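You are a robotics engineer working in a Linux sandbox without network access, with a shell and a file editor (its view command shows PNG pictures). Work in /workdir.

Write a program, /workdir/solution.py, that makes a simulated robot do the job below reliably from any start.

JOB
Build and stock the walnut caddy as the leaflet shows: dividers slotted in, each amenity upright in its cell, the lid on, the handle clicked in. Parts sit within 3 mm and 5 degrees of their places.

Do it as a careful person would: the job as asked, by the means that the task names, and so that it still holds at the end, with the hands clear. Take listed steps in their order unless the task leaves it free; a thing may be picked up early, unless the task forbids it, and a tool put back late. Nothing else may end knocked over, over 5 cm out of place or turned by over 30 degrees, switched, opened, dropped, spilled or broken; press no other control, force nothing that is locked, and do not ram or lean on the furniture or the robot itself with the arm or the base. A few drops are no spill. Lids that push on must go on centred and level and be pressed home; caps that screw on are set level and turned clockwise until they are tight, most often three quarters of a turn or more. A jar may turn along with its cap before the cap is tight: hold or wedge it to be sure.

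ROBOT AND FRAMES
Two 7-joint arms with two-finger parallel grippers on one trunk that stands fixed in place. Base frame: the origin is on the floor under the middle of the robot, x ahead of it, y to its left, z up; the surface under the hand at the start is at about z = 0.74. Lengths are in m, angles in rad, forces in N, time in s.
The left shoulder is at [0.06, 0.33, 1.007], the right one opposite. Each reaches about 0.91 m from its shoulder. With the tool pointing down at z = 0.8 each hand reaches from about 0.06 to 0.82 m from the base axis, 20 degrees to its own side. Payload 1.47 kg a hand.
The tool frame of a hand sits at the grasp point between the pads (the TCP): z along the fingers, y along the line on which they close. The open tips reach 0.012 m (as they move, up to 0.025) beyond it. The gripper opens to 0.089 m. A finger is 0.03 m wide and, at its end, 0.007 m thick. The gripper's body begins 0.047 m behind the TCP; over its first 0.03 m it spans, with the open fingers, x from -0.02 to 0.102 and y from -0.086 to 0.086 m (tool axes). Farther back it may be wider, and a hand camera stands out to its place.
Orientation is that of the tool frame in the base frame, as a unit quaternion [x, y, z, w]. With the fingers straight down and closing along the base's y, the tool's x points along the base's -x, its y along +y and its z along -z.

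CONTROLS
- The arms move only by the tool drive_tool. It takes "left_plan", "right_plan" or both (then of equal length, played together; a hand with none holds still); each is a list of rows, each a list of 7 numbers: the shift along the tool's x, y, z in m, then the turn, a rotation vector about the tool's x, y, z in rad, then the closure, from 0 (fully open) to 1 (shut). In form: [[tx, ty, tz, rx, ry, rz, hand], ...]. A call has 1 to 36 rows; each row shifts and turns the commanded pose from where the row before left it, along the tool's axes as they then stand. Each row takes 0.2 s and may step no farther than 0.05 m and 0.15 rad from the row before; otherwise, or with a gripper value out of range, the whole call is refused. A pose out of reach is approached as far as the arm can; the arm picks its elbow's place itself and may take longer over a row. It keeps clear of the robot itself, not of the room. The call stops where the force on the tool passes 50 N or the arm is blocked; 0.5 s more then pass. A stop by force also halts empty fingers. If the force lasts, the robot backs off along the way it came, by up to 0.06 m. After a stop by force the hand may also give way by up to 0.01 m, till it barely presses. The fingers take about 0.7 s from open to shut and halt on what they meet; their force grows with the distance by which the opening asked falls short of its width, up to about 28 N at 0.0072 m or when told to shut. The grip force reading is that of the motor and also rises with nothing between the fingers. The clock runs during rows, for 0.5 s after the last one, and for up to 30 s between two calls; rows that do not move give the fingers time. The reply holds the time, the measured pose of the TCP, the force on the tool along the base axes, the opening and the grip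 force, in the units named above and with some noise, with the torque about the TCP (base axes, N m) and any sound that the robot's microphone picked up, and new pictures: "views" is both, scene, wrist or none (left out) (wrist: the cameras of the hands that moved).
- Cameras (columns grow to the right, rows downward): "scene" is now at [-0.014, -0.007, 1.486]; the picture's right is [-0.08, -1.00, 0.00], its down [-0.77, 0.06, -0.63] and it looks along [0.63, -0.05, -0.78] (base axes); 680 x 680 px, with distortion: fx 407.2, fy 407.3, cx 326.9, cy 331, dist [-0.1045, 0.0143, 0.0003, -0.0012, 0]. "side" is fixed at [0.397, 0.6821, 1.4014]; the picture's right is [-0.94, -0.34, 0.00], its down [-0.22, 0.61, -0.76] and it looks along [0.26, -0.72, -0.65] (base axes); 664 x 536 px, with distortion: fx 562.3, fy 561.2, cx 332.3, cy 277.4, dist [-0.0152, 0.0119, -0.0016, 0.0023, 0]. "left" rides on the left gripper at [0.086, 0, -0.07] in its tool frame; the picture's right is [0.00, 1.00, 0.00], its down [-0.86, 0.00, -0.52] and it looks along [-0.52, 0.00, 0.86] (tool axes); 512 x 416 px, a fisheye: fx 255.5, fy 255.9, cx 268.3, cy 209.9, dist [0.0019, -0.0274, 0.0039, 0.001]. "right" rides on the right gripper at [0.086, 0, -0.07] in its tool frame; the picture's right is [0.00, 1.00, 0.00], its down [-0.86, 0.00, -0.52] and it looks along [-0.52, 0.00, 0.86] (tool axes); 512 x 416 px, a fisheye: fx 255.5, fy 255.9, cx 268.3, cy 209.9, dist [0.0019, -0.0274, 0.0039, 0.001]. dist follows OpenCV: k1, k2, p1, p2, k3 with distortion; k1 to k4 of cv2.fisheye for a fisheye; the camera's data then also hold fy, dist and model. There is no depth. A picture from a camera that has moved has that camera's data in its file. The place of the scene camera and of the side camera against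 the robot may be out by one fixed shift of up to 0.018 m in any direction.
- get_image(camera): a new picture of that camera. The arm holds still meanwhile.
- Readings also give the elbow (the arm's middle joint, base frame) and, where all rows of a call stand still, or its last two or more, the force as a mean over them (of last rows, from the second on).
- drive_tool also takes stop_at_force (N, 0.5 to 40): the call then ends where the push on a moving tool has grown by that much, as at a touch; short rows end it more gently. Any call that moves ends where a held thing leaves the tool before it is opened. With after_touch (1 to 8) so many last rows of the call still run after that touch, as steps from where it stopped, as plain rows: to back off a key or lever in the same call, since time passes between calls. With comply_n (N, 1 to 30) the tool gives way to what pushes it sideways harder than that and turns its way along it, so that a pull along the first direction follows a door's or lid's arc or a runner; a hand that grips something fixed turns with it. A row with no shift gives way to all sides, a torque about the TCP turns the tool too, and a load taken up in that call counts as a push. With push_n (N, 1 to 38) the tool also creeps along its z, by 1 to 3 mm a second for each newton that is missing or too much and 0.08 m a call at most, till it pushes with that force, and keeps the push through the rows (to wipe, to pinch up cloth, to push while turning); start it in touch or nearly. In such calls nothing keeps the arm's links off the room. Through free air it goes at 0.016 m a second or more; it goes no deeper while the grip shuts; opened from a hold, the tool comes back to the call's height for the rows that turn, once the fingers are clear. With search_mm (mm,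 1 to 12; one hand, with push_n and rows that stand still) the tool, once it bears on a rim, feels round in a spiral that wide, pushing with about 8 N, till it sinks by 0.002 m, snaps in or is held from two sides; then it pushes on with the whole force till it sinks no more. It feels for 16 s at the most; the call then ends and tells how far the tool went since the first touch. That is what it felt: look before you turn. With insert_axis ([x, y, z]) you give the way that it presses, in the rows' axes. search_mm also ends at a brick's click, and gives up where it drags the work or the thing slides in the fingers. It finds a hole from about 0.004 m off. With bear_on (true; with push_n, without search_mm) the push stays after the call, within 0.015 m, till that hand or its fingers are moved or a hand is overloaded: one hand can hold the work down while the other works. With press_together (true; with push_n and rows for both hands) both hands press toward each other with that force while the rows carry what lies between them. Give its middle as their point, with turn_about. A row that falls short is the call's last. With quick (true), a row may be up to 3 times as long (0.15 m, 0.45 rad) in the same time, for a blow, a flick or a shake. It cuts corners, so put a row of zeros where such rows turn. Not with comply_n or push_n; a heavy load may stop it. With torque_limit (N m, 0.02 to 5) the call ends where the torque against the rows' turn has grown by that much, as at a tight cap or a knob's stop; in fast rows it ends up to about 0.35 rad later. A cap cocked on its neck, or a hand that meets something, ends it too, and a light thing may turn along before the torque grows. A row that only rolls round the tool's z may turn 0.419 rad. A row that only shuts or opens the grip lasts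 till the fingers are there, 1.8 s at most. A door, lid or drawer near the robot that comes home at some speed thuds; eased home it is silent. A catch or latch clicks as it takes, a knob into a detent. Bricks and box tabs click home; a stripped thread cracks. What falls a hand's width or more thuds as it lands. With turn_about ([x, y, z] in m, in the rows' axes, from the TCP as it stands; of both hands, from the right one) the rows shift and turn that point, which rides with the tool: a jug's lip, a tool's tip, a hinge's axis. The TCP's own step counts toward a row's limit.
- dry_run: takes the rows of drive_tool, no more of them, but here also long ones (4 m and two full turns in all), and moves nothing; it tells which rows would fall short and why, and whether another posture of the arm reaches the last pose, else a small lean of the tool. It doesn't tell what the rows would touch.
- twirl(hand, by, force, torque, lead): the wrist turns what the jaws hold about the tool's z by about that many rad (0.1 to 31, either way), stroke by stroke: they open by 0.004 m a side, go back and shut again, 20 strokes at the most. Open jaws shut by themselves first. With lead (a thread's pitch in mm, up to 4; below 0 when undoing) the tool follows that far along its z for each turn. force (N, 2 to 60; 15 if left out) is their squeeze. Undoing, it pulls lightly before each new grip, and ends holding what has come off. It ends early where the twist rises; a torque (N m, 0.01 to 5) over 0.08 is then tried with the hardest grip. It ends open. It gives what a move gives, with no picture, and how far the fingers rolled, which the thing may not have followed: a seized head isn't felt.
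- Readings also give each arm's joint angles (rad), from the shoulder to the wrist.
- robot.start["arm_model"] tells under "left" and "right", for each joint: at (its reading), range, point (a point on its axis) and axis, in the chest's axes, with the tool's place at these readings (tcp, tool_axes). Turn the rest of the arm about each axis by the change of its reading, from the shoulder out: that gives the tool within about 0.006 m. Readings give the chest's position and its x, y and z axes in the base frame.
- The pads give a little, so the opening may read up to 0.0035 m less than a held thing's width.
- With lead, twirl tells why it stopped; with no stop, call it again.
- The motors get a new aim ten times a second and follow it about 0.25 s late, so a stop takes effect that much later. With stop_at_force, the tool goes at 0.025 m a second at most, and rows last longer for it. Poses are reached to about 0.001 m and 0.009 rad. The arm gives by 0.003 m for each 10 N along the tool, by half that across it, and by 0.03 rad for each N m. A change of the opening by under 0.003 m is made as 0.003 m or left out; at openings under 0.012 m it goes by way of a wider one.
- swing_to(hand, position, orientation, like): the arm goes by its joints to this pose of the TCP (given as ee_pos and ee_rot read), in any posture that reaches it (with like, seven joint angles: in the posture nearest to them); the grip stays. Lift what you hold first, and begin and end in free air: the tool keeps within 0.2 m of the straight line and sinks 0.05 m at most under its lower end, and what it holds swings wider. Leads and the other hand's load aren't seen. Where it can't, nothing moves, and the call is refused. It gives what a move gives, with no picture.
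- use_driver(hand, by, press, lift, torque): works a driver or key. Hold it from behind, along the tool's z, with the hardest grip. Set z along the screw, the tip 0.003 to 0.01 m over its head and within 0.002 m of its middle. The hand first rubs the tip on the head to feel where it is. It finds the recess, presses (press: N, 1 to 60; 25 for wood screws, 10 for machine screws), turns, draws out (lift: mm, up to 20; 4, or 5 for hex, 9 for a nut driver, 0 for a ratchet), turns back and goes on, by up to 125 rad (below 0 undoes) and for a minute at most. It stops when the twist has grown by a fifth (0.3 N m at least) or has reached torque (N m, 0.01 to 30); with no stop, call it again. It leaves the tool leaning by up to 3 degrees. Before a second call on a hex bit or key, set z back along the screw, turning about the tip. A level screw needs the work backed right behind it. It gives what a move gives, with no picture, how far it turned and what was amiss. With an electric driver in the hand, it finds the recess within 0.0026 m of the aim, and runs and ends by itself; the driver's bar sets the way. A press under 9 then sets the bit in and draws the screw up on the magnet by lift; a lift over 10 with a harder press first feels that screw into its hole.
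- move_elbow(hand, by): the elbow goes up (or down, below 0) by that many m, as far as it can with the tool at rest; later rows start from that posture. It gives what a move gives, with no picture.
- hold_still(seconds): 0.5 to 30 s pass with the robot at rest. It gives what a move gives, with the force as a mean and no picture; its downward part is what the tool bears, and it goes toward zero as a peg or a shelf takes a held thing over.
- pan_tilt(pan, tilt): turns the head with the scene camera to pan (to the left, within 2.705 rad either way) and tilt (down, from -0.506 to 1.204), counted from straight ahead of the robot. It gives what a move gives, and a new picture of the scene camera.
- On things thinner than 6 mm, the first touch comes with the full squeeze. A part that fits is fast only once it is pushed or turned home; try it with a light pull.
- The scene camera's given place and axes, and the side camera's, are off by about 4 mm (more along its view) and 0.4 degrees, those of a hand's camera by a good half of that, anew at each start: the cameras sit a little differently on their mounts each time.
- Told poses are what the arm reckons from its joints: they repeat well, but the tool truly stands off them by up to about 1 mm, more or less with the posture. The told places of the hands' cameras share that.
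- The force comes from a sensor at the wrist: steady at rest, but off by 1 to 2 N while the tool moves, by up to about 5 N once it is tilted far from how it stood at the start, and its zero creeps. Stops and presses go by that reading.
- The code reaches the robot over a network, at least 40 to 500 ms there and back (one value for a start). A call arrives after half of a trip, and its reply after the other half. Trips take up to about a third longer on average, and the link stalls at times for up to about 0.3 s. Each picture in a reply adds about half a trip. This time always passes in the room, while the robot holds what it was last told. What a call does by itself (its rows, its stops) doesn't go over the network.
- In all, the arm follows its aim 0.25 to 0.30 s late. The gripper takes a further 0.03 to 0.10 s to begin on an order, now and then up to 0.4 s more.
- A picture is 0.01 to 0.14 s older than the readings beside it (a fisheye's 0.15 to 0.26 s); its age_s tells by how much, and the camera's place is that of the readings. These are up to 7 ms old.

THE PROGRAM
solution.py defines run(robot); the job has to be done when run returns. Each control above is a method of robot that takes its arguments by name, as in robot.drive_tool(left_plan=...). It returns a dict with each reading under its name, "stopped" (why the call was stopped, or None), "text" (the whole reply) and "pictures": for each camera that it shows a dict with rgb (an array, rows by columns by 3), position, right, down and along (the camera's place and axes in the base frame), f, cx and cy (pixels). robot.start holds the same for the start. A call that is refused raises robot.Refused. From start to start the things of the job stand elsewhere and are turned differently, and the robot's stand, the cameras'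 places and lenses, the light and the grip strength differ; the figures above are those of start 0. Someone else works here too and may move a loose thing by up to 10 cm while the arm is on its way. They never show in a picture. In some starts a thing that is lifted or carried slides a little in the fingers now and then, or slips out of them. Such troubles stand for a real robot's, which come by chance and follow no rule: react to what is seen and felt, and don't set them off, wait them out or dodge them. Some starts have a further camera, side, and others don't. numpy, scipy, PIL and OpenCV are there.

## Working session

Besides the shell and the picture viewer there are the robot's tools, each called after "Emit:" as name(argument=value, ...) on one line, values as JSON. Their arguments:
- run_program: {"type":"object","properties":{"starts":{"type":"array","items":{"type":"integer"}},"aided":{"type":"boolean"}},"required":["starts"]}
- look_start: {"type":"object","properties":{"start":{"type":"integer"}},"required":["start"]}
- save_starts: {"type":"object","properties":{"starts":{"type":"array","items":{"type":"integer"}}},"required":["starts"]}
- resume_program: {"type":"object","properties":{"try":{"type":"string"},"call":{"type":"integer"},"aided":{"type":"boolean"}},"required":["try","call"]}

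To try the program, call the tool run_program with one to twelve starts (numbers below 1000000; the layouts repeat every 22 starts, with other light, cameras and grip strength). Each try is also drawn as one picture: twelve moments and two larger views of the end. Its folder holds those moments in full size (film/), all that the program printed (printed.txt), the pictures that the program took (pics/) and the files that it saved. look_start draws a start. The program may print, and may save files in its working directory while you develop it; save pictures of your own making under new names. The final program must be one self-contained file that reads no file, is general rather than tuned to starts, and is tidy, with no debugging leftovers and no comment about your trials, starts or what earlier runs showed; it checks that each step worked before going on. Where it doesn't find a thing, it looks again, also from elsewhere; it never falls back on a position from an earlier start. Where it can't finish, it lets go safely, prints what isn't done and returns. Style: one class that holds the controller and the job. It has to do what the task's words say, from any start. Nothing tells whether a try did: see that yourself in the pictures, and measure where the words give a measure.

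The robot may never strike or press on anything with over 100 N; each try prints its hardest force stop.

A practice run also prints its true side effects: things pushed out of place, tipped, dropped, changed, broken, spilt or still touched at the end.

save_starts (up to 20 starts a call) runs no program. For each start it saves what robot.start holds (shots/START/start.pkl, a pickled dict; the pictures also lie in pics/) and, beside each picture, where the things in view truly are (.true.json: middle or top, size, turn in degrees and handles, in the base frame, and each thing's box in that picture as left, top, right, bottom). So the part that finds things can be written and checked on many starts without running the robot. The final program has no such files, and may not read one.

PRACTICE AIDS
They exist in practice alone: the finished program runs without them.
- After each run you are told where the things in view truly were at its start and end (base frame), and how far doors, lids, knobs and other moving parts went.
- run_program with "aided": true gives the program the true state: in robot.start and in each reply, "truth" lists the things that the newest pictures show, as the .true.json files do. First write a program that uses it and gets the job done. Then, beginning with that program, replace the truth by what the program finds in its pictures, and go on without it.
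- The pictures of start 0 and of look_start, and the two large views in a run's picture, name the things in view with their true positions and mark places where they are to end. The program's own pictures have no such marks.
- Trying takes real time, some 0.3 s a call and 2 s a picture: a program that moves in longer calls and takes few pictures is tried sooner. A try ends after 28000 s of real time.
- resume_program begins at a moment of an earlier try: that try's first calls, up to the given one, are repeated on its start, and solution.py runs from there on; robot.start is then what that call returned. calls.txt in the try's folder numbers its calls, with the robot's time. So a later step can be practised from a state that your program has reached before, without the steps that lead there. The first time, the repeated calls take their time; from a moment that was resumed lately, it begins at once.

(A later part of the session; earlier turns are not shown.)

View /workdir/v/all0.png

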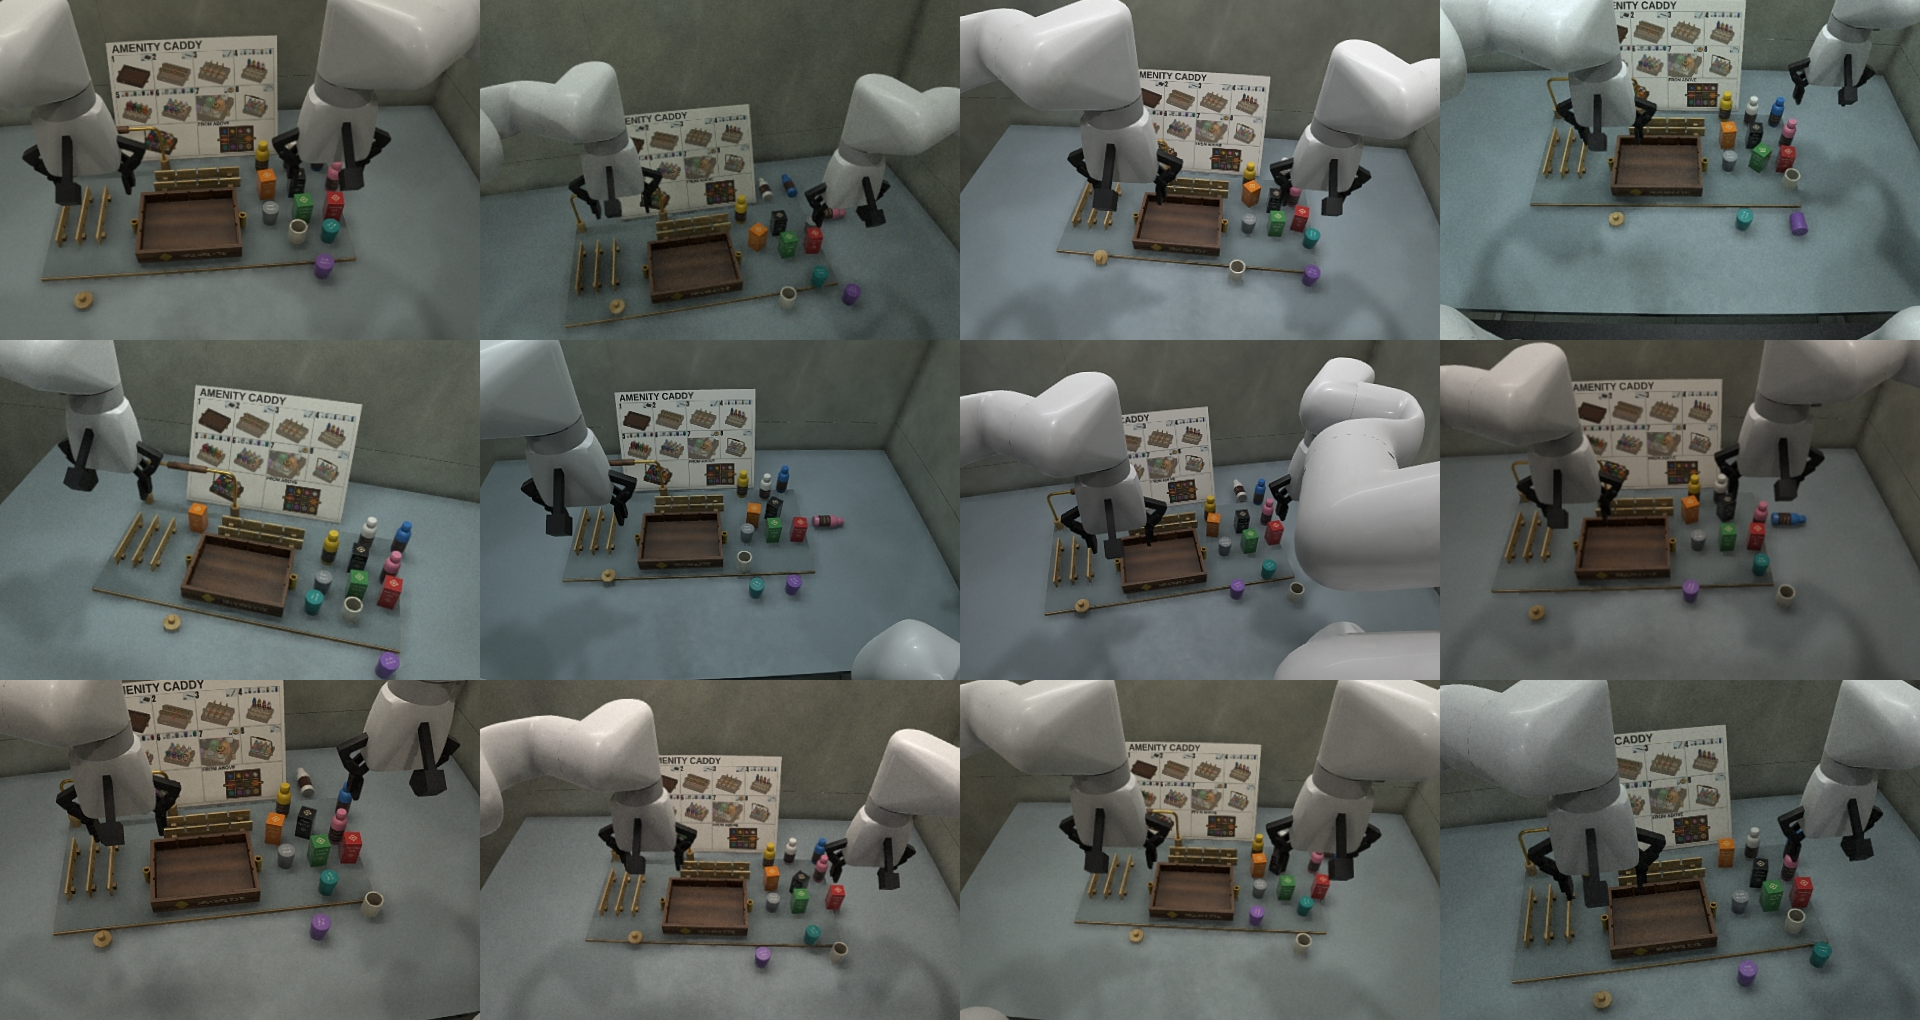

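View /workdir/v/s0.png

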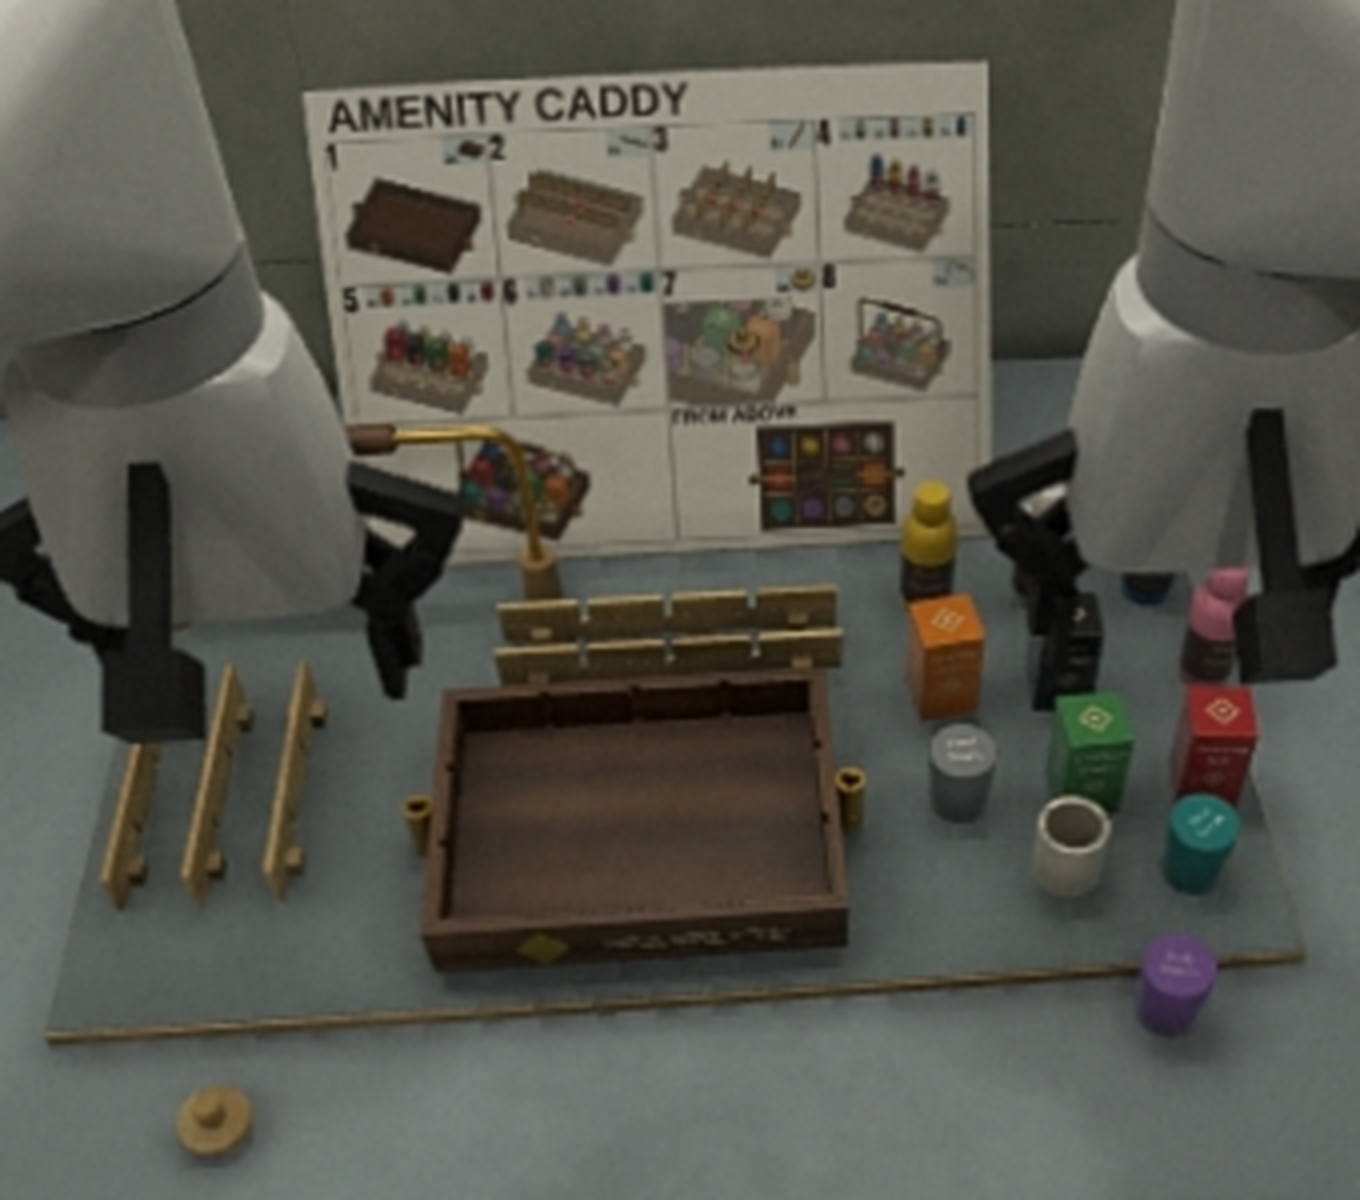

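View /workdir/v/s1.png

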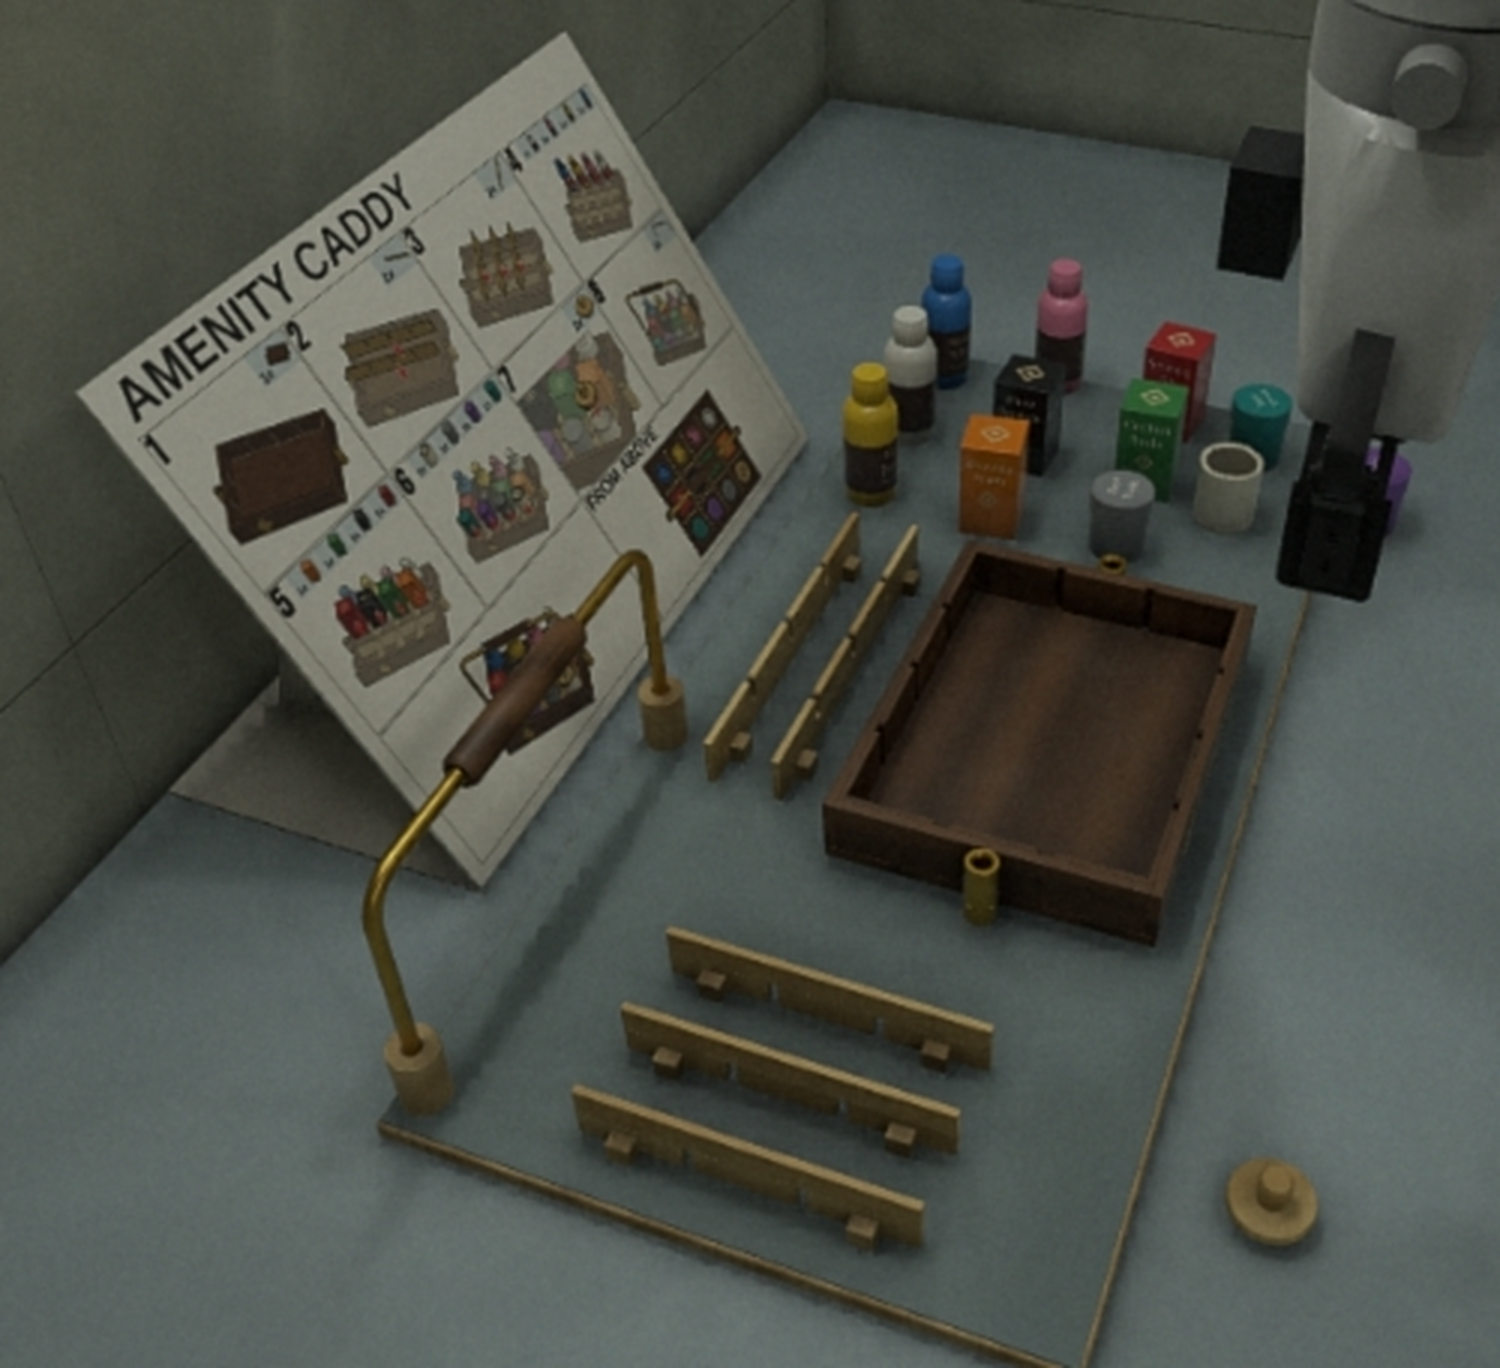

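View /workdir/v/all1.png

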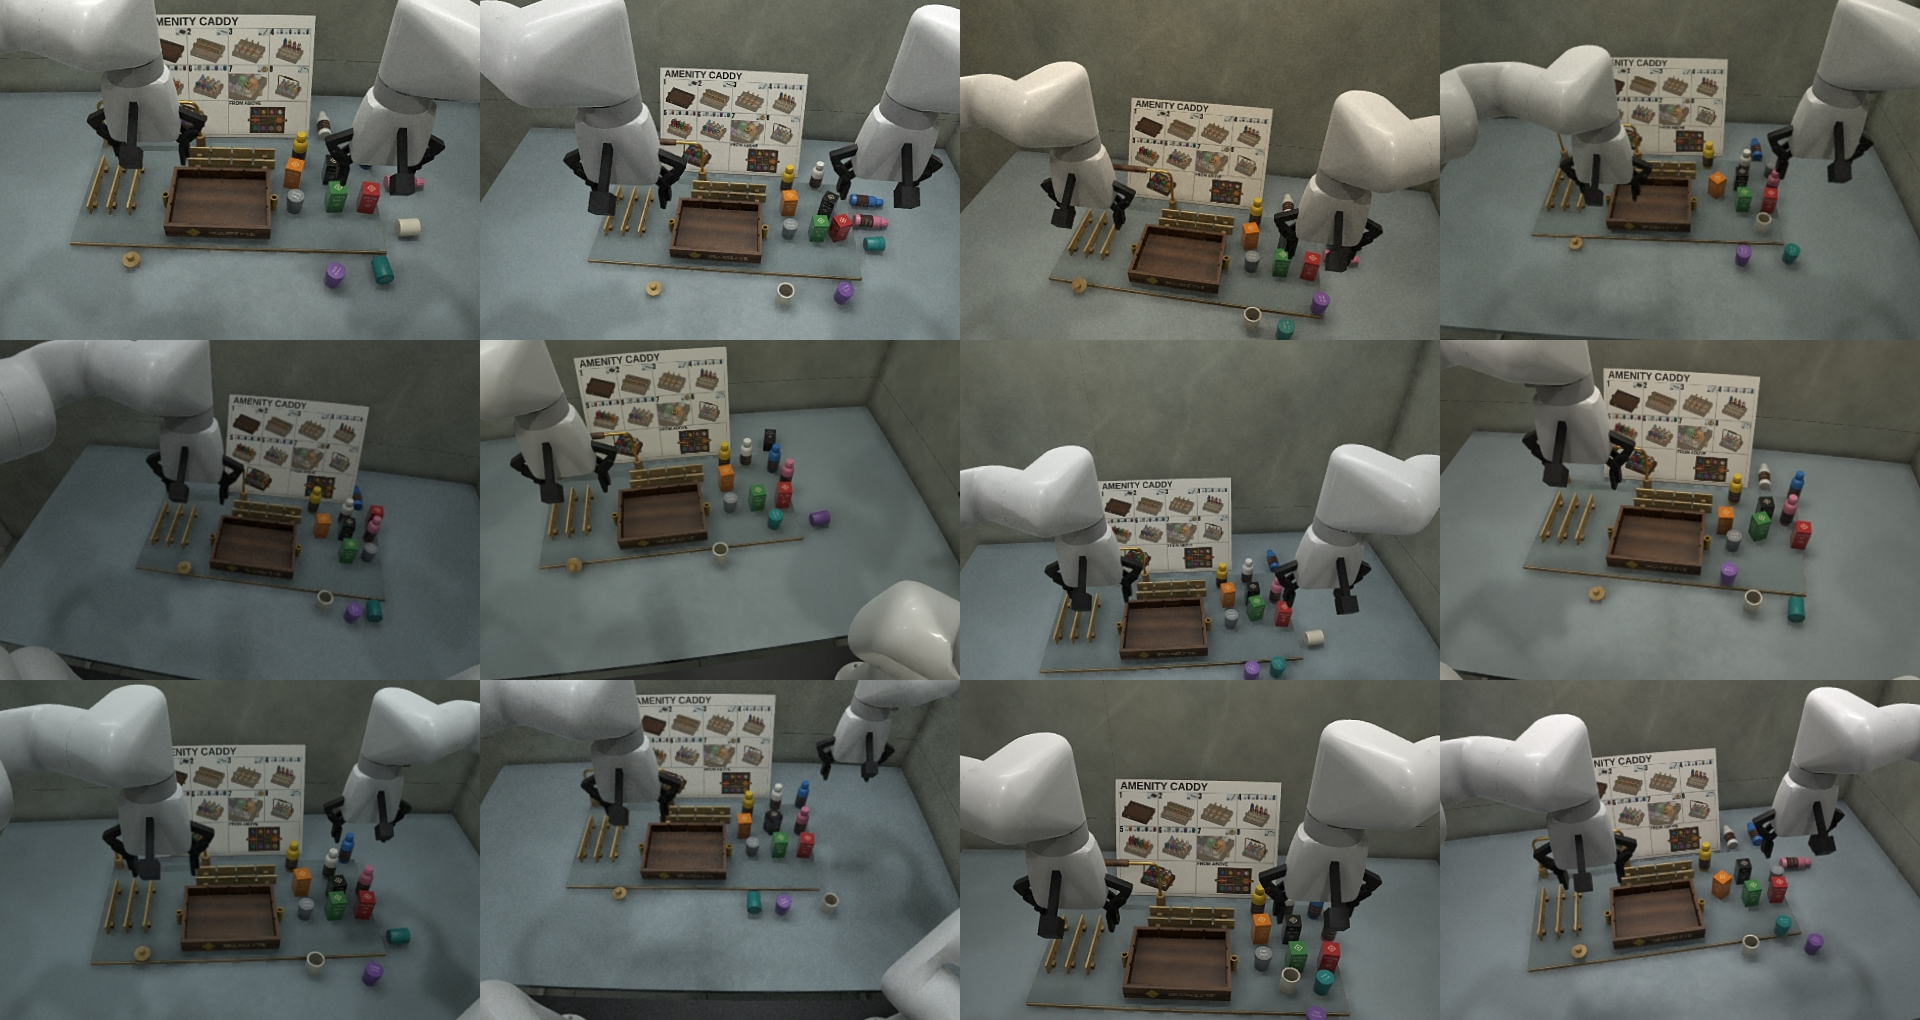

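```bash
cd /workdir && cat > tr.py <<'E'
import json,glob,sys,pickle
def truth(i):
    out={}
    for f in sorted(glob.glob(f'shots/{i}/pics/*.true.json')):
        for t in json.load(open(f))['things']:
            out[(t['name'],tuple(t['centre']))]=t
    return list(out.values())
if __name__=='__main__':
    for i in range(24):
        T=truth(i)
        d=pickle.load(open(f'shots/{i}/start.pkl','rb'))
        print('==',i,len(T),'side' in d['pictures'],d['left_ee_pos'],d['right_ee_pos'],d['chest position'])
        s=''
        for t in sorted(T,key=lambda t:t['name']):
            if 'divider' in t['name']:
                s+=f" {t['name'][0]}{t['centre'][:2]}{t['yaw']:.0f}"
        print(s, T[0]['foot_top_z'])
        s=''
        for t in sorted(T,key=lambda t:t['name']):
            if 'divider' not in t['name'] and (t['tilt']!=0 ):
                s+=f" {t['name']}{t['centre']} yaw{t['yaw']:.0f} tilt{t['tilt']} {t['foot_top_z']};"
        if s: print('   LYING',s)
E
python3 tr.py
```

```text
== 0 16 True [0.4293, 0.1717, 1.0464] [0.4278, -0.1775, 1.0453] [0.0, 0.0002, 1.0069]
 l[0.68, 0.035]-90 l[0.718, 0.035]-90 s[0.605, 0.345]0 s[0.605, 0.3]0 s[0.605, 0.255]0 [0.752, 0.782]
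== 1 16 True [0.5315, 0.087, 1.0242] [0.4429, -0.3373, 1.01] [0.0001, 0.0, 1.007]
 l[0.68, -0.065]-90 l[0.718, -0.065]-90 s[0.605, 0.245]0 s[0.605, 0.2]0 s[0.605, 0.155]0 [0.752, 0.782]
   LYING  bath foam[0.687, -0.48, 0.756] yaw-4 tilt91 [0.733, 0.779]; hand cream[0.834, -0.314, 0.756] yaw-87 tilt91 [0.733, 0.779]; mouth rinse[0.838, -0.398, 0.757] yaw-91 tilt90 [0.733, 0.78];
== 2 16 True [0.363, 0.1483, 1.0955] [0.4334, -0.1628, 1.0367] [-0.0002, 0.0001, 1.007]
 l[0.68, 0.085]-90 l[0.718, 0.085]-90 s[0.605, 0.395]0 s[0.605, 0.35]0 s[0.605, 0.305]0 [0.752, 0.782]
   LYING  mouth rinse[0.844, -0.311, 0.756] yaw93 tilt91 [0.733, 0.779];
== 3 16 True [0.4455, 0.1274, 0.9995] [0.5613, -0.2921, 0.9994] [-0.0, 0.0, 1.0068]
 l[0.68, 0.035]-90 l[0.718, 0.035]-90 s[0.605, 0.345]0 s[0.605, 0.3]0 s[0.605, 0.255]0 [0.752, 0.782]
   LYING  body butter pot[0.394, -0.283, 0.759] yaw-91 tilt88 [0.731, 0.786];
== 4 16 True [0.4535, 0.3396, 1.0675] [0.3089, -0.4858, 1.0818] [-0.0, -0.0001, 1.0069]
 l[0.68, 0.135]-90 l[0.718, 0.135]-90 s[0.605, 0.445]0 s[0.605, 0.4]0 s[0.605, 0.355]0 [0.752, 0.782]
== 5 16 True [0.3525, 0.1703, 1.0966] [0.3438, -0.6123, 1.0164] [0.0001, 0.0001, 1.0069]
 l[0.68, 0.035]-90 l[0.718, 0.035]-90 s[0.605, 0.345]0 s[0.605, 0.3]0 s[0.605, 0.255]0 [0.752, 0.782]
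   LYING  bath foam[0.623, -0.38, 0.756] yaw-1 tilt91 [0.733, 0.779];
== 6 16 True [0.3903, 0.0276, 1.0527] [0.4167, -0.3342, 1.0463] [0.0, -0.0001, 1.007]
 l[0.68, -0.065]-90 l[0.718, -0.065]-90 s[0.605, 0.245]0 s[0.605, 0.2]0 s[0.605, 0.155]0 [0.752, 0.782]
   LYING  hand cream[0.83, -0.345, 0.756] yaw-88 tilt91 [0.733, 0.779];
== 7 16 True [0.436, 0.1553, 1.0216] [0.4338, -0.1611, 1.0696] [-0.0, 0.0, 1.007]
 l[0.68, 0.085]-90 l[0.718, 0.085]-90 s[0.605, 0.395]0 s[0.605, 0.35]0 s[0.605, 0.305]0 [0.752, 0.782]
   LYING  mouth rinse[0.654, -0.334, 0.756] yaw-4 tilt91 [0.733, 0.779];
== 8 16 True [0.45, 0.1086, 1.0281] [0.4323, -0.2735, 1.0834] [0.0, -0.0001, 1.0071]
 l[0.68, -0.015]-90 l[0.718, -0.015]-90 s[0.605, 0.295]0 s[0.605, 0.25]0 s[0.605, 0.205]0 [0.752, 0.782]
   LYING  hand cream[0.833, -0.28, 0.757] yaw-89 tilt90 [0.733, 0.78];
== 9 16 True [0.4404, 0.1429, 1.0577] [0.449, -0.261, 1.0234] [-0.0, 0.0001, 1.0069]
 l[0.68, 0.035]-90 l[0.718, 0.035]-90 s[0.605, 0.345]0 s[0.605, 0.3]0 s[0.605, 0.255]0 [0.752, 0.782]
== 10 16 True [0.359, 0.1559, 1.0974] [0.3583, -0.1581, 1.1029] [-0.0, -0.0001, 1.0071]
 l[0.68, 0.035]-90 l[0.718, 0.035]-90 s[0.605, 0.345]0 s[0.605, 0.3]0 s[0.605, 0.255]0 [0.752, 0.782]
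   LYING  mouth rinse[0.748, -0.377, 0.756] yaw178 tilt91 [0.733, 0.779];
== 11 16 True [0.3901, 0.0415, 1.077] [0.4582, -0.3099, 1.0318] [-0.0, -0.0, 1.0071]
 l[0.68, -0.065]-90 l[0.718, -0.065]-90 s[0.605, 0.245]0 s[0.605, 0.2]0 s[0.605, 0.155]0 [0.752, 0.782]
== 12 16 True [0.4402, 0.1433, 1.0324] [0.4171, -0.2004, 1.0211] [-0.0001, -0.0001, 1.007]
 l[0.68, 0.035]-90 l[0.718, 0.035]-90 s[0.605, 0.345]0 s[0.605, 0.3]0 s[0.605, 0.255]0 [0.752, 0.782]
   LYING  bath foam[0.646, -0.379, 0.756] yaw-174 tilt91 [0.733, 0.779]; face scrub pot[0.403, -0.282, 0.759] yaw97 tilt88 [0.731, 0.786]; hand cream[0.843, -0.203, 0.756] yaw89 tilt91 [0.733, 0.779];
== 13 16 True [0.3534, 0.1691, 1.1065] [0.4132, -0.2083, 1.0869] [0.0001, 0.0001, 1.007]
 l[0.68, 0.035]-90 l[0.718, 0.035]-90 s[0.605, 0.345]0 s[0.605, 0.3]0 s[0.605, 0.255]0 [0.752, 0.782]
   LYING  bath foam[0.629, -0.357, 0.756] yaw-4 tilt91 [0.733, 0.779]; face scrub pot[0.552, -0.35, 0.758] yaw-176 tilt88 [0.735, 0.781]; mouth rinse[0.704, -0.36, 0.756] yaw1 tilt91 [0.733, 0.779];
== 14 16 True [0.4567, 0.2771, 1.0329] [0.4444, -0.1294, 1.0262] [-0.0001, -0.0002, 1.007]
 l[0.73, 0.135]-90 l[0.768, 0.135]-90 s[0.655, 0.445]0 s[0.655, 0.4]0 s[0.655, 0.355]0 [0.752, 0.782]
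   LYING  bath foam[0.686, -0.263, 0.756] yaw-177 tilt91 [0.733, 0.779]; hand cream[0.872, -0.125, 0.757] yaw92 tilt90 [0.737, 0.777]; mouth rinse[0.744, -0.277, 0.756] yaw-3 tilt91 [0.733, 0.779];
== 15 16 True [0.4352, 0.1572, 0.998] [0.4155, -0.2038, 1.0902] [0.0, -0.0, 1.0069]
 l[0.73, 0.085]-90 l[0.768, 0.085]-90 s[0.655, 0.395]0 s[0.655, 0.35]0 s[0.655, 0.305]0 [0.752, 0.782]
   LYING  mouth rinse[0.879, -0.219, 0.756] yaw90 tilt91 [0.733, 0.779];
== 16 16 True [0.4337, 0.162, 1.0671] [0.344, -0.6126, 1.0841] [0.0001, -0.0001, 1.0072]
 l[0.68, 0.035]-90 l[0.718, 0.035]-90 s[0.605, 0.345]0 s[0.605, 0.3]0 s[0.605, 0.255]0 [0.752, 0.782]
   LYING  face scrub pot[0.41, -0.266, 0.758] yaw100 tilt88 [0.735, 0.781]; mouth rinse[0.825, -0.249, 0.757] yaw90 tilt90 [0.74, 0.774];
== 17 16 True [0.4282, 0.1748, 1.0408] [0.3489, -0.6081, 1.0004] [-0.0001, 0.0001, 1.0071]
 l[0.68, 0.035]-90 l[0.718, 0.035]-90 s[0.605, 0.345]0 s[0.605, 0.3]0 s[0.605, 0.255]0 [0.752, 0.782]
   LYING  body butter pot[0.501, -0.36, 0.758] yaw-178 tilt88 [0.731, 0.785]; shoe sponge carton[0.823, -0.295, 0.758] yaw-19 tilt90 [0.74, 0.776];
== 18 16 True [0.4361, 0.1568, 1.0439] [0.396, -0.2394, 1.0544] [0.0001, -0.0001, 1.0071]
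 l[0.68, 0.035]-90 l[0.718, 0.035]-90 s[0.605, 0.345]0 s[0.605, 0.3]0 s[0.605, 0.255]0 [0.752, 0.782]
   LYING  mouth rinse[0.824, -0.306, 0.756] yaw91 tilt91 [0.733, 0.779];
== 19 16 True [0.4205, 0.1932, 1.0817] [0.2824, -0.5208, 1.0193] [-0.0, 0.0001, 1.007]
 l[0.68, 0.085]-90 l[0.718, 0.085]-90 s[0.605, 0.395]0 s[0.605, 0.35]0 s[0.605, 0.305]0 [0.752, 0.782]
   LYING  face scrub pot[0.404, -0.224, 0.758] yaw-95 tilt88 [0.731, 0.785]; hand cream[0.844, -0.166, 0.757] yaw90 tilt90 [0.733, 0.78];
== 20 16 True [0.4486, 0.1132, 1.0495] [0.5795, -0.2621, 1.0] [-0.0, -0.0, 1.007]
 l[0.68, -0.015]-90 l[0.718, -0.015]-90 s[0.605, 0.295]0 s[0.605, 0.25]0 s[0.605, 0.205]0 [0.752, 0.782]
   LYING  face scrub pot[0.493, -0.392, 0.758] yaw177 tilt88 [0.731, 0.785];
== 21 16 True [0.4314, 0.1653, 1.0381] [0.6049, -0.2747, 1.0017] [0.0001, 0.0, 1.0069]
 l[0.68, 0.085]-90 l[0.718, 0.085]-90 s[0.605, 0.395]0 s[0.605, 0.35]0 s[0.605, 0.305]0 [0.752, 0.782]
   LYING  face scrub pot[0.403, -0.076, 0.759] yaw89 tilt88 [0.732, 0.786];
== 22 16 True [0.4228, 0.1889, 1.0437] [0.4343, -0.1601, 1.0599] [-0.0002, 0.0, 1.0071]
 l[0.68, 0.035]-90 l[0.718, 0.035]-90 s[0.605, 0.345]0 s[0.605, 0.3]0 s[0.605, 0.255]0 [0.752, 0.782]
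== 23 16 True [0.4575, 0.0718, 1.0265] [0.4606, -0.3039, 1.043] [-0.0, 0.0001, 1.007]
 l[0.68, -0.065]-90 l[0.718, -0.065]-90 s[0.605, 0.245]0 s[0.605, 0.2]0 s[0.605, 0.155]0 [0.752, 0.782]
   LYING  bath foam[0.687, -0.48, 0.756] yaw-4 tilt91 [0.733, 0.779]; hand cream[0.834, -0.314, 0.756] yaw-87 tilt91 [0.733, 0.779]; mouth rinse[0.838, -0.398, 0.757] yaw-91 tilt90 [0.733, 0.78];
```

```bash
cd /workdir && python3 -c "
from tr import truth
names=['mouth rinse','hair balm','bath foam','hand cream','sewing kit carton','shoe sponge carton','cotton buds carton','shaving foam carton','face scrub pot','body butter pot','foot soak pot']
for n in names:
    print(n)
    s=''
    for i in range(22):
        T=truth(i)
        l=min([t for t in T if t['name']=='long divider'],key=lambda t:t['centre'][0])
        t=[t for t in T if t['name']==n][0]
        s+=f\" {i}:({t['centre'][0]-l['centre'][0]+0.68:.3f},{t['centre'][1]-l['centre'][1]+0.035:.3f},{t['centre'][2]:.3f},y{t['yaw']:.0f}{',T%d'%t['tilt'] if t['tilt'] else ''})\"
    print(s)
"
```

```text
mouth rinse
 0:(0.731,-0.272,0.798,y-110) 1:(0.838,-0.298,0.757,y-91,T90) 2:(0.844,-0.361,0.756,y93,T91) 3:(0.731,-0.272,0.798,y-110) 4:(0.731,-0.299,0.798,y-1) 5:(0.767,-0.260,0.798,y0) 6:(0.761,-0.292,0.798,y2) 7:(0.654,-0.384,0.756,y-4,T91) 8:(0.712,-0.299,0.798,y-33) 9:(0.759,-0.287,0.798,y115) 10:(0.748,-0.377,0.756,y178,T91) 11:(0.715,-0.299,0.798,y-91) 12:(0.702,-0.295,0.798,y171) 13:(0.704,-0.360,0.756,y1,T91) 14:(0.694,-0.377,0.756,y-3,T91) 15:(0.829,-0.269,0.756,y90,T91) 16:(0.825,-0.249,0.757,y90,T90) 17:(0.699,-0.276,0.798,y-86) 18:(0.824,-0.306,0.756,y91,T91) 19:(0.766,-0.294,0.798,y-139) 20:(0.764,-0.271,0.798,y-56) 21:(0.761,-0.289,0.798,y27)
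hair balm
 0:(0.731,-0.128,0.798,y-95) 1:(0.712,-0.106,0.798,y144) 2:(0.731,-0.128,0.798,y-95) 3:(0.749,-0.129,0.798,y-131) 4:(0.659,-0.134,0.798,y-11) 5:(0.749,-0.131,0.798,y-87) 6:(0.708,-0.114,0.798,y38) 7:(0.731,-0.128,0.798,y-95) 8:(0.724,-0.151,0.798,y-136) 9:(0.731,-0.128,0.798,y-95) 10:(0.713,-0.129,0.798,y-79) 11:(0.697,0.208,0.798,y180) 12:(0.705,-0.127,0.798,y-6) 13:(0.731,-0.128,0.798,y-95) 14:(0.731,-0.128,0.798,y-95) 15:(0.738,-0.106,0.798,y-136) 16:(0.742,-0.105,0.798,y-107) 17:(0.724,-0.135,0.798,y71) 18:(0.717,-0.119,0.798,y171) 19:(0.731,-0.128,0.798,y-95) 20:(0.734,-0.116,0.798,y85) 21:(0.710,-0.120,0.798,y-130)
bath foam
 0:(0.655,-0.293,0.798,y106) 1:(0.687,-0.380,0.756,y-4,T91) 2:(0.677,-0.257,0.798,y-84) 3:(0.648,-0.290,0.798,y3) 4:(0.628,-0.272,0.798,y-51) 5:(0.623,-0.380,0.756,y-1,T91) 6:(0.665,-0.286,0.798,y-169) 7:(0.626,-0.292,0.798,y105) 8:(0.625,-0.258,0.798,y-109) 9:(0.684,-0.279,0.798,y9) 10:(0.673,-0.301,0.798,y-173) 11:(0.650,-0.272,0.798,y-80) 12:(0.646,-0.379,0.756,y-174,T91) 13:(0.629,-0.357,0.756,y-4,T91) 14:(0.636,-0.363,0.756,y-177,T91) 15:(0.626,-0.289,0.798,y-131) 16:(0.650,-0.272,0.798,y-80) 17:(0.636,-0.298,0.798,y118) 18:(0.650,-0.272,0.798,y-80) 19:(0.671,-0.267,0.798,y7) 20:(0.638,-0.289,0.798,y54) 21:(0.650,-0.272,0.798,y-80)
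hand cream
 0:(0.731,-0.200,0.798,y-65) 1:(0.834,-0.214,0.756,y-87,T91) 2:(0.761,-0.228,0.798,y-25) 3:(0.731,-0.200,0.798,y-65) 4:(0.725,-0.218,0.798,y100) 5:(0.731,-0.200,0.798,y-65) 6:(0.830,-0.245,0.756,y-88,T91) 7:(0.731,-0.200,0.798,y-65) 8:(0.833,-0.230,0.757,y-89,T90) 9:(0.755,-0.196,0.798,y0) 10:(0.731,-0.200,0.798,y-65) 11:(0.731,-0.200,0.798,y-65) 12:(0.843,-0.203,0.756,y89,T91) 13:(0.752,-0.214,0.798,y108) 14:(0.822,-0.225,0.757,y92,T90) 15:(0.707,-0.215,0.798,y-10) 16:(0.708,-0.199,0.798,y-35) 17:(0.731,-0.200,0.798,y-65) 18:(0.731,-0.200,0.798,y-65) 19:(0.844,-0.216,0.757,y90,T90) 20:(0.702,-0.213,0.798,y13) 21:(0.744,-0.207,0.798,y72)
sewing kit carton
 0:(0.569,-0.272,0.785,y-97) 1:(0.569,-0.272,0.785,y-97) 2:(0.592,-0.265,0.785,y-101) 3:(0.569,-0.272,0.785,y-97) 4:(0.569,-0.272,0.785,y-97) 5:(0.569,-0.272,0.785,y-97) 6:(0.588,-0.282,0.785,y-85) 7:(0.569,-0.272,0.785,y-97) 8:(0.569,-0.272,0.785,y-97) 9:(0.585,-0.303,0.785,y178) 10:(0.579,-0.298,0.785,y82) 11:(0.569,-0.272,0.785,y-97) 12:(0.569,-0.272,0.785,y-97) 13:(0.575,-0.256,0.785,y-68) 14:(0.569,-0.272,0.785,y-97) 15:(0.569,-0.272,0.785,y-97) 16:(0.712,-0.287,0.785,y-93) 17:(0.569,-0.272,0.785,y-97) 18:(0.569,-0.272,0.785,y-97) 19:(0.600,-0.293,0.785,y-91) 20:(0.569,-0.272,0.785,y-97) 21:(0.569,-0.272,0.785,y-97)
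shoe sponge carton
 0:(0.650,-0.200,0.785,y-92) 1:(0.650,-0.200,0.785,y-92) 2:(0.650,-0.200,0.785,y-92) 3:(0.650,-0.200,0.785,y-92) 4:(0.650,-0.200,0.785,y-92) 5:(0.647,-0.214,0.785,y143) 6:(0.650,-0.200,0.785,y-92) 7:(0.672,-0.210,0.785,y-67) 8:(0.656,-0.191,0.785,y-119) 9:(0.631,-0.209,0.785,y-43) 10:(0.667,-0.190,0.785,y138) 11:(0.642,-0.192,0.785,y-106) 12:(0.650,-0.200,0.785,y-92) 13:(0.652,-0.236,0.785,y150) 14:(0.637,-0.217,0.785,y-159) 15:(0.650,-0.200,0.785,y-92) 16:(0.650,-0.200,0.785,y-92) 17:(0.823,-0.295,0.758,y-19,T90) 18:(0.650,-0.200,0.785,y-92) 19:(0.674,-0.206,0.785,y99) 20:(0.624,-0.213,0.785,y-172) 21:(0.655,-0.190,0.785,y-146)
cotton buds carton
 0:(0.569,-0.200,0.785,y-87) 1:(0.569,-0.200,0.785,y-87) 2:(0.569,-0.200,0.785,y-87) 3:(0.573,-0.207,0.785,y47) 4:(0.569,-0.200,0.785,y-87) 5:(0.569,-0.200,0.785,y-87) 6:(0.569,-0.200,0.785,y-87) 7:(0.569,-0.200,0.785,y-87) 8:(0.569,-0.200,0.785,y-87) 9:(0.569,-0.200,0.785,y-87) 10:(0.569,-0.200,0.785,y-87) 11:(0.569,-0.200,0.785,y-87) 12:(0.569,-0.200,0.785,y-87) 13:(0.569,-0.200,0.785,y-87) 14:(0.569,-0.200,0.785,y-87) 15:(0.569,-0.200,0.785,y-87) 16:(0.569,-0.200,0.785,y-87) 17:(0.569,-0.200,0.785,y-87) 18:(0.595,-0.200,0.785,y14) 19:(0.616,-0.191,0.785,y25) 20:(0.569,-0.200,0.785,y-87) 21:(0.569,-0.200,0.785,y-87)
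shaving foam carton
 0:(0.650,-0.128,0.785,y-82) 1:(0.609,-0.129,0.785,y-57) 2:(0.671,-0.134,0.785,y128) 3:(0.650,-0.128,0.785,y-82) 4:(0.691,0.193,0.785,y175) 5:(0.626,-0.151,0.785,y-103) 6:(0.649,-0.112,0.785,y-20) 7:(0.666,-0.113,0.785,y20) 8:(0.645,-0.116,0.785,y158) 9:(0.650,-0.128,0.785,y-82) 10:(0.650,-0.128,0.785,y-82) 11:(0.721,-0.129,0.785,y83) 12:(0.634,-0.111,0.785,y-106) 13:(0.650,-0.128,0.785,y-82) 14:(0.648,-0.117,0.785,y-71) 15:(0.620,-0.129,0.785,y-138) 16:(0.650,-0.128,0.785,y-82) 17:(0.650,-0.128,0.785,y-82) 18:(0.650,-0.128,0.785,y-82) 19:(0.624,-0.104,0.785,y5) 20:(0.650,-0.128,0.785,y-82) 21:(0.637,-0.106,0.785,y-85)
face scrub pot
 0:(0.509,-0.252,0.775,y-52) 1:(0.460,-0.249,0.775,y78) 2:(0.535,-0.292,0.775,y167) 3:(0.401,-0.152,0.763,y158) 4:(0.511,-0.114,0.775,y-9) 5:(0.398,-0.136,0.763,y-129) 6:(0.468,-0.226,0.775,y-64) 7:(0.488,-0.272,0.775,y-90) 8:(0.487,-0.202,0.775,y13) 9:(0.464,-0.221,0.775,y30) 10:(0.515,-0.248,0.775,y178) 11:(0.413,-0.265,0.763,y67) 12:(0.403,-0.282,0.759,y97,T88) 13:(0.552,-0.350,0.758,y-176,T88) 14:(0.393,-0.214,0.763,y12) 15:(0.408,-0.312,0.763,y176) 16:(0.410,-0.266,0.758,y100,T88) 17:(0.499,-0.234,0.775,y-172) 18:(0.421,-0.225,0.763,y-158) 19:(0.404,-0.274,0.758,y-95,T88) 20:(0.493,-0.342,0.758,y177,T88) 21:(0.403,-0.126,0.759,y89,T88)
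body butter pot
 0:(0.428,-0.223,0.763,y-104) 1:(0.402,-0.312,0.763,y-134) 2:(0.431,-0.283,0.763,y-107) 3:(0.394,-0.283,0.759,y-91,T88) 4:(0.404,-0.273,0.763,y-62) 5:(0.403,-0.231,0.763,y-145) 6:(0.429,-0.128,0.763,y105) 7:(0.427,-0.101,0.763,y-19) 8:(0.390,-0.163,0.763,y168) 9:(0.404,-0.091,0.763,y111) 10:(0.477,-0.115,0.775,y-10) 11:(0.394,-0.101,0.763,y-94) 12:(0.384,-0.182,0.763,y-35) 13:(0.400,-0.247,0.763,y120) 14:(0.468,-0.292,0.775,y10) 15:(0.398,-0.189,0.763,y177) 16:(0.392,-0.210,0.763,y-175) 17:(0.501,-0.360,0.758,y-178,T88) 18:(0.414,-0.158,0.763,y-121) 19:(0.469,-0.119,0.775,y-100) 20:(0.392,-0.250,0.763,y71) 21:(0.393,-0.197,0.763,y-64)
foot soak pot
 0:(0.569,-0.128,0.775,y-90) 1:(0.631,-0.293,0.775,y68) 2:(0.569,-0.128,0.775,y-90) 3:(0.569,-0.128,0.775,y-90) 4:(0.569,-0.128,0.775,y-90) 5:(0.569,-0.128,0.775,y-90) 6:(0.569,-0.128,0.775,y-90) 7:(0.569,-0.128,0.775,y-90) 8:(0.569,-0.128,0.775,y-90) 9:(0.569,-0.128,0.775,y-90) 10:(0.569,-0.128,0.775,y-90) 11:(0.569,-0.128,0.775,y-90) 12:(0.560,-0.111,0.775,y66) 13:(0.569,-0.128,0.775,y-90) 14:(0.569,-0.128,0.775,y-90) 15:(0.705,-0.298,0.775,y145) 16:(0.580,-0.262,0.775,y-128) 17:(0.569,-0.128,0.775,y-90) 18:(0.569,-0.128,0.775,y-90) 19:(0.569,-0.128,0.775,y-90) 20:(0.569,-0.128,0.775,y-90) 21:(0.569,-0.128,0.775,y-90)
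```

Emit:
look_start(start=12)

```text
clock: 0.0
left_ee_pos: [0.4402, 0.1433, 1.0324]
left_ee_rot: [0.0, 1.0, 0.0, 0.0]
left_ft_force: [0.0, 0.0, 0.0]
left_ft_torque: [0.0, 0.0, 0.0]
left_finger_gap: 0.0888
left_finger_force: 0.1
left_joint angles: [0.703, -0.19, -0.225, 2.051, -0.044, 1.278, -2.648]
left_elbow: [0.0628, 0.3418, 1.3041]
right_ee_pos: [0.4171, -0.2004, 1.0211]
right_ee_rot: [-0.001, 1.0, 0.0, 0.0]
right_ft_force: [0.0, 0.0, 0.0]
right_ft_torque: [0.0, 0.0, 0.0]
right_finger_gap: 0.0888
right_finger_force: 0.0
right_joint angles: [1.396, -0.553, -0.85, 2.201, -0.417, 1.347, -2.419]
right_elbow: [0.077, -0.459, 1.2751]
chest position: [-0.0001, -0.0001, 1.007]
chest axes: [[1.0, 0.0004, 0.0], [-0.0004, 1.0, 0.0], [0.0, 0.0, 1.0]]
head pan, tilt: [0.031, 0.916]
pictures: runs/003_start12/pics/000_scene.png, runs/003_start12/pics/000_right.png, runs/003_start12/pics/000_left.png, runs/003_start12/pics/000_side.png
```

View /workdir/runs/003_start12/pics/000_side.png

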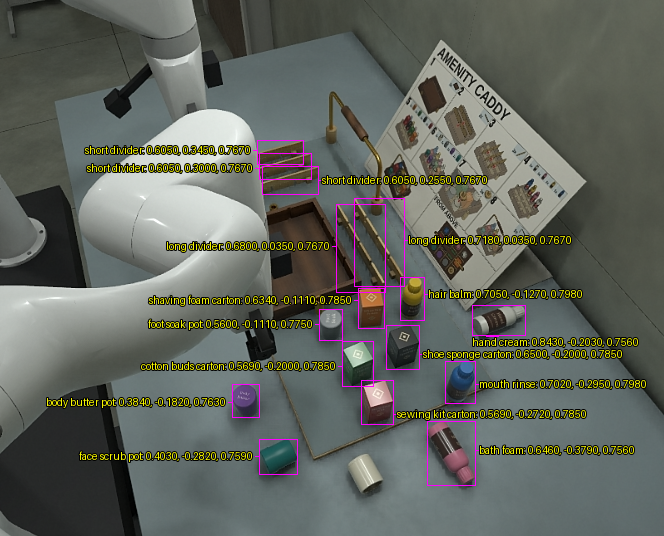

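```bash
cd /workdir && cat > base.py <<'E'
import numpy as np, cv2, pickle, time
from scipy.spatial.transform import Rotation as Rot
DOWN=np.diag([-1.,1.,-1.])
def Rz(a): return Rot.from_rotvec([0,0,a]).as_matrix()
def Ry(a): return Rot.from_rotvec([0,a,0]).as_matrix()
def Rx(a): return Rot.from_rotvec([a,0,0]).as_matrix()
def ori(yaw=0.,lean=0.):
    return Rz(yaw)@Ry(-lean)@DOWN
class B:
    def __init__(s,robot):
        s.r=robot; s.last=dict(robot.start); s.grip={'left':0.,'right':0.}; s.n=0
    def upd(s,r):
        s.last.update(r); return r
    def pose(s,h):
        return np.array(s.last[h+'_ee_pos']),Rot.from_quat(s.last[h+'_ee_rot']).as_matrix()
    def rows(s,p0,R0,p1,R1,g,step=0.04,turn=0.13):
        rv=Rot.from_matrix(R0.T@R1).as_rotvec()
        n=int(max(1,np.ceil(np.linalg.norm(p1-p0)/step),np.ceil(np.linalg.norm(rv)/turn)))
        out=[];R=R0
        for i in range(n):
            out.append([*map(float,R.T@(p1-p0)/n),*map(float,rv/n),float(g)])
            R=R@Rot.from_rotvec(rv/n).as_matrix()
        return out
    def go(s,h,p,R=None,g=None,step=0.04,turn=0.13,still=0,**kw):
        p0,R0=s.pose(h)
        if R is None: R=R0
        if g is not None: s.grip[h]=g
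        rows=s.rows(p0,R0,np.array(p,float),R,s.grip[h],step,turn)+[[0]*6+[s.grip[h]]]*still
        for i in range(0,len(rows),36):
            r=s.upd(s.r.drive_tool(**{h+'_plan':rows[i:i+36]},**kw))
        p2,R2=s.pose(h)
        print(h,'t %.1f'%r['clock'],'to',np.round(p,4),'err',np.round((p2-p)*1000,1),np.round(Rot.from_matrix(R2@R.T).as_rotvec(),4),r['stopped'],r[h+'_ft_force'],r[h+'_finger_gap'])
        return r
    def snap(s,cam,name=None):
        r=s.upd(s.r.get_image(camera=cam))
        return r['pictures'][cam]
E
cat > e1.py <<'E'
def run(robot):
    b=B(robot)
    print([m for m in dir(robot) if not m.startswith('_')])
    r=b.go('left',[0.45,0.45,1.05],ori())
    print(r['text'])
    r=b.go('right',[0.45,-0.4,1.05],ori())
    b.snap('scene')
    b.go('right',[0.52,0.035,1.0],ori()); b.snap('right')
    b.go('right',[0.70,0.05,0.98],ori(0,0.5)); b.snap('right')
    b.go('right',[0.78,-0.03,0.90],ori(0,0.5)); b.snap('right')
    b.go('right',[0.80,-0.03,0.96],ori(0,0.5)); b.snap('right')
    b.go('right',[0.80,0.10,0.96],ori(0,0.5)); b.snap('right')
    b.go('right',[0.60,0.035,0.92],ori(0,-0.4)); b.snap('right')
    b.go('right',[0.58,0.035,0.84],ori(0,-0.0)); b.snap('right')
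    b.go('right',[0.62,0.035,0.84],ori(0,-0.0)); b.snap('right')
    b.go('right',[0.55,-0.02,0.82],ori(-1.57,-0.0)); b.snap('right')
    b.go('right',[0.55,-0.02,0.95],ori(0,-0.0),g=1.0,still=4); b.snap('right')
    b.snap('side')
    r=b.go('right',[0.45,-0.4,1.05],ori(),g=0.5);b.snap('right')
    print(r['text'])
E
cat base.py e1.py > solution.py
```

```text
(no output)
```

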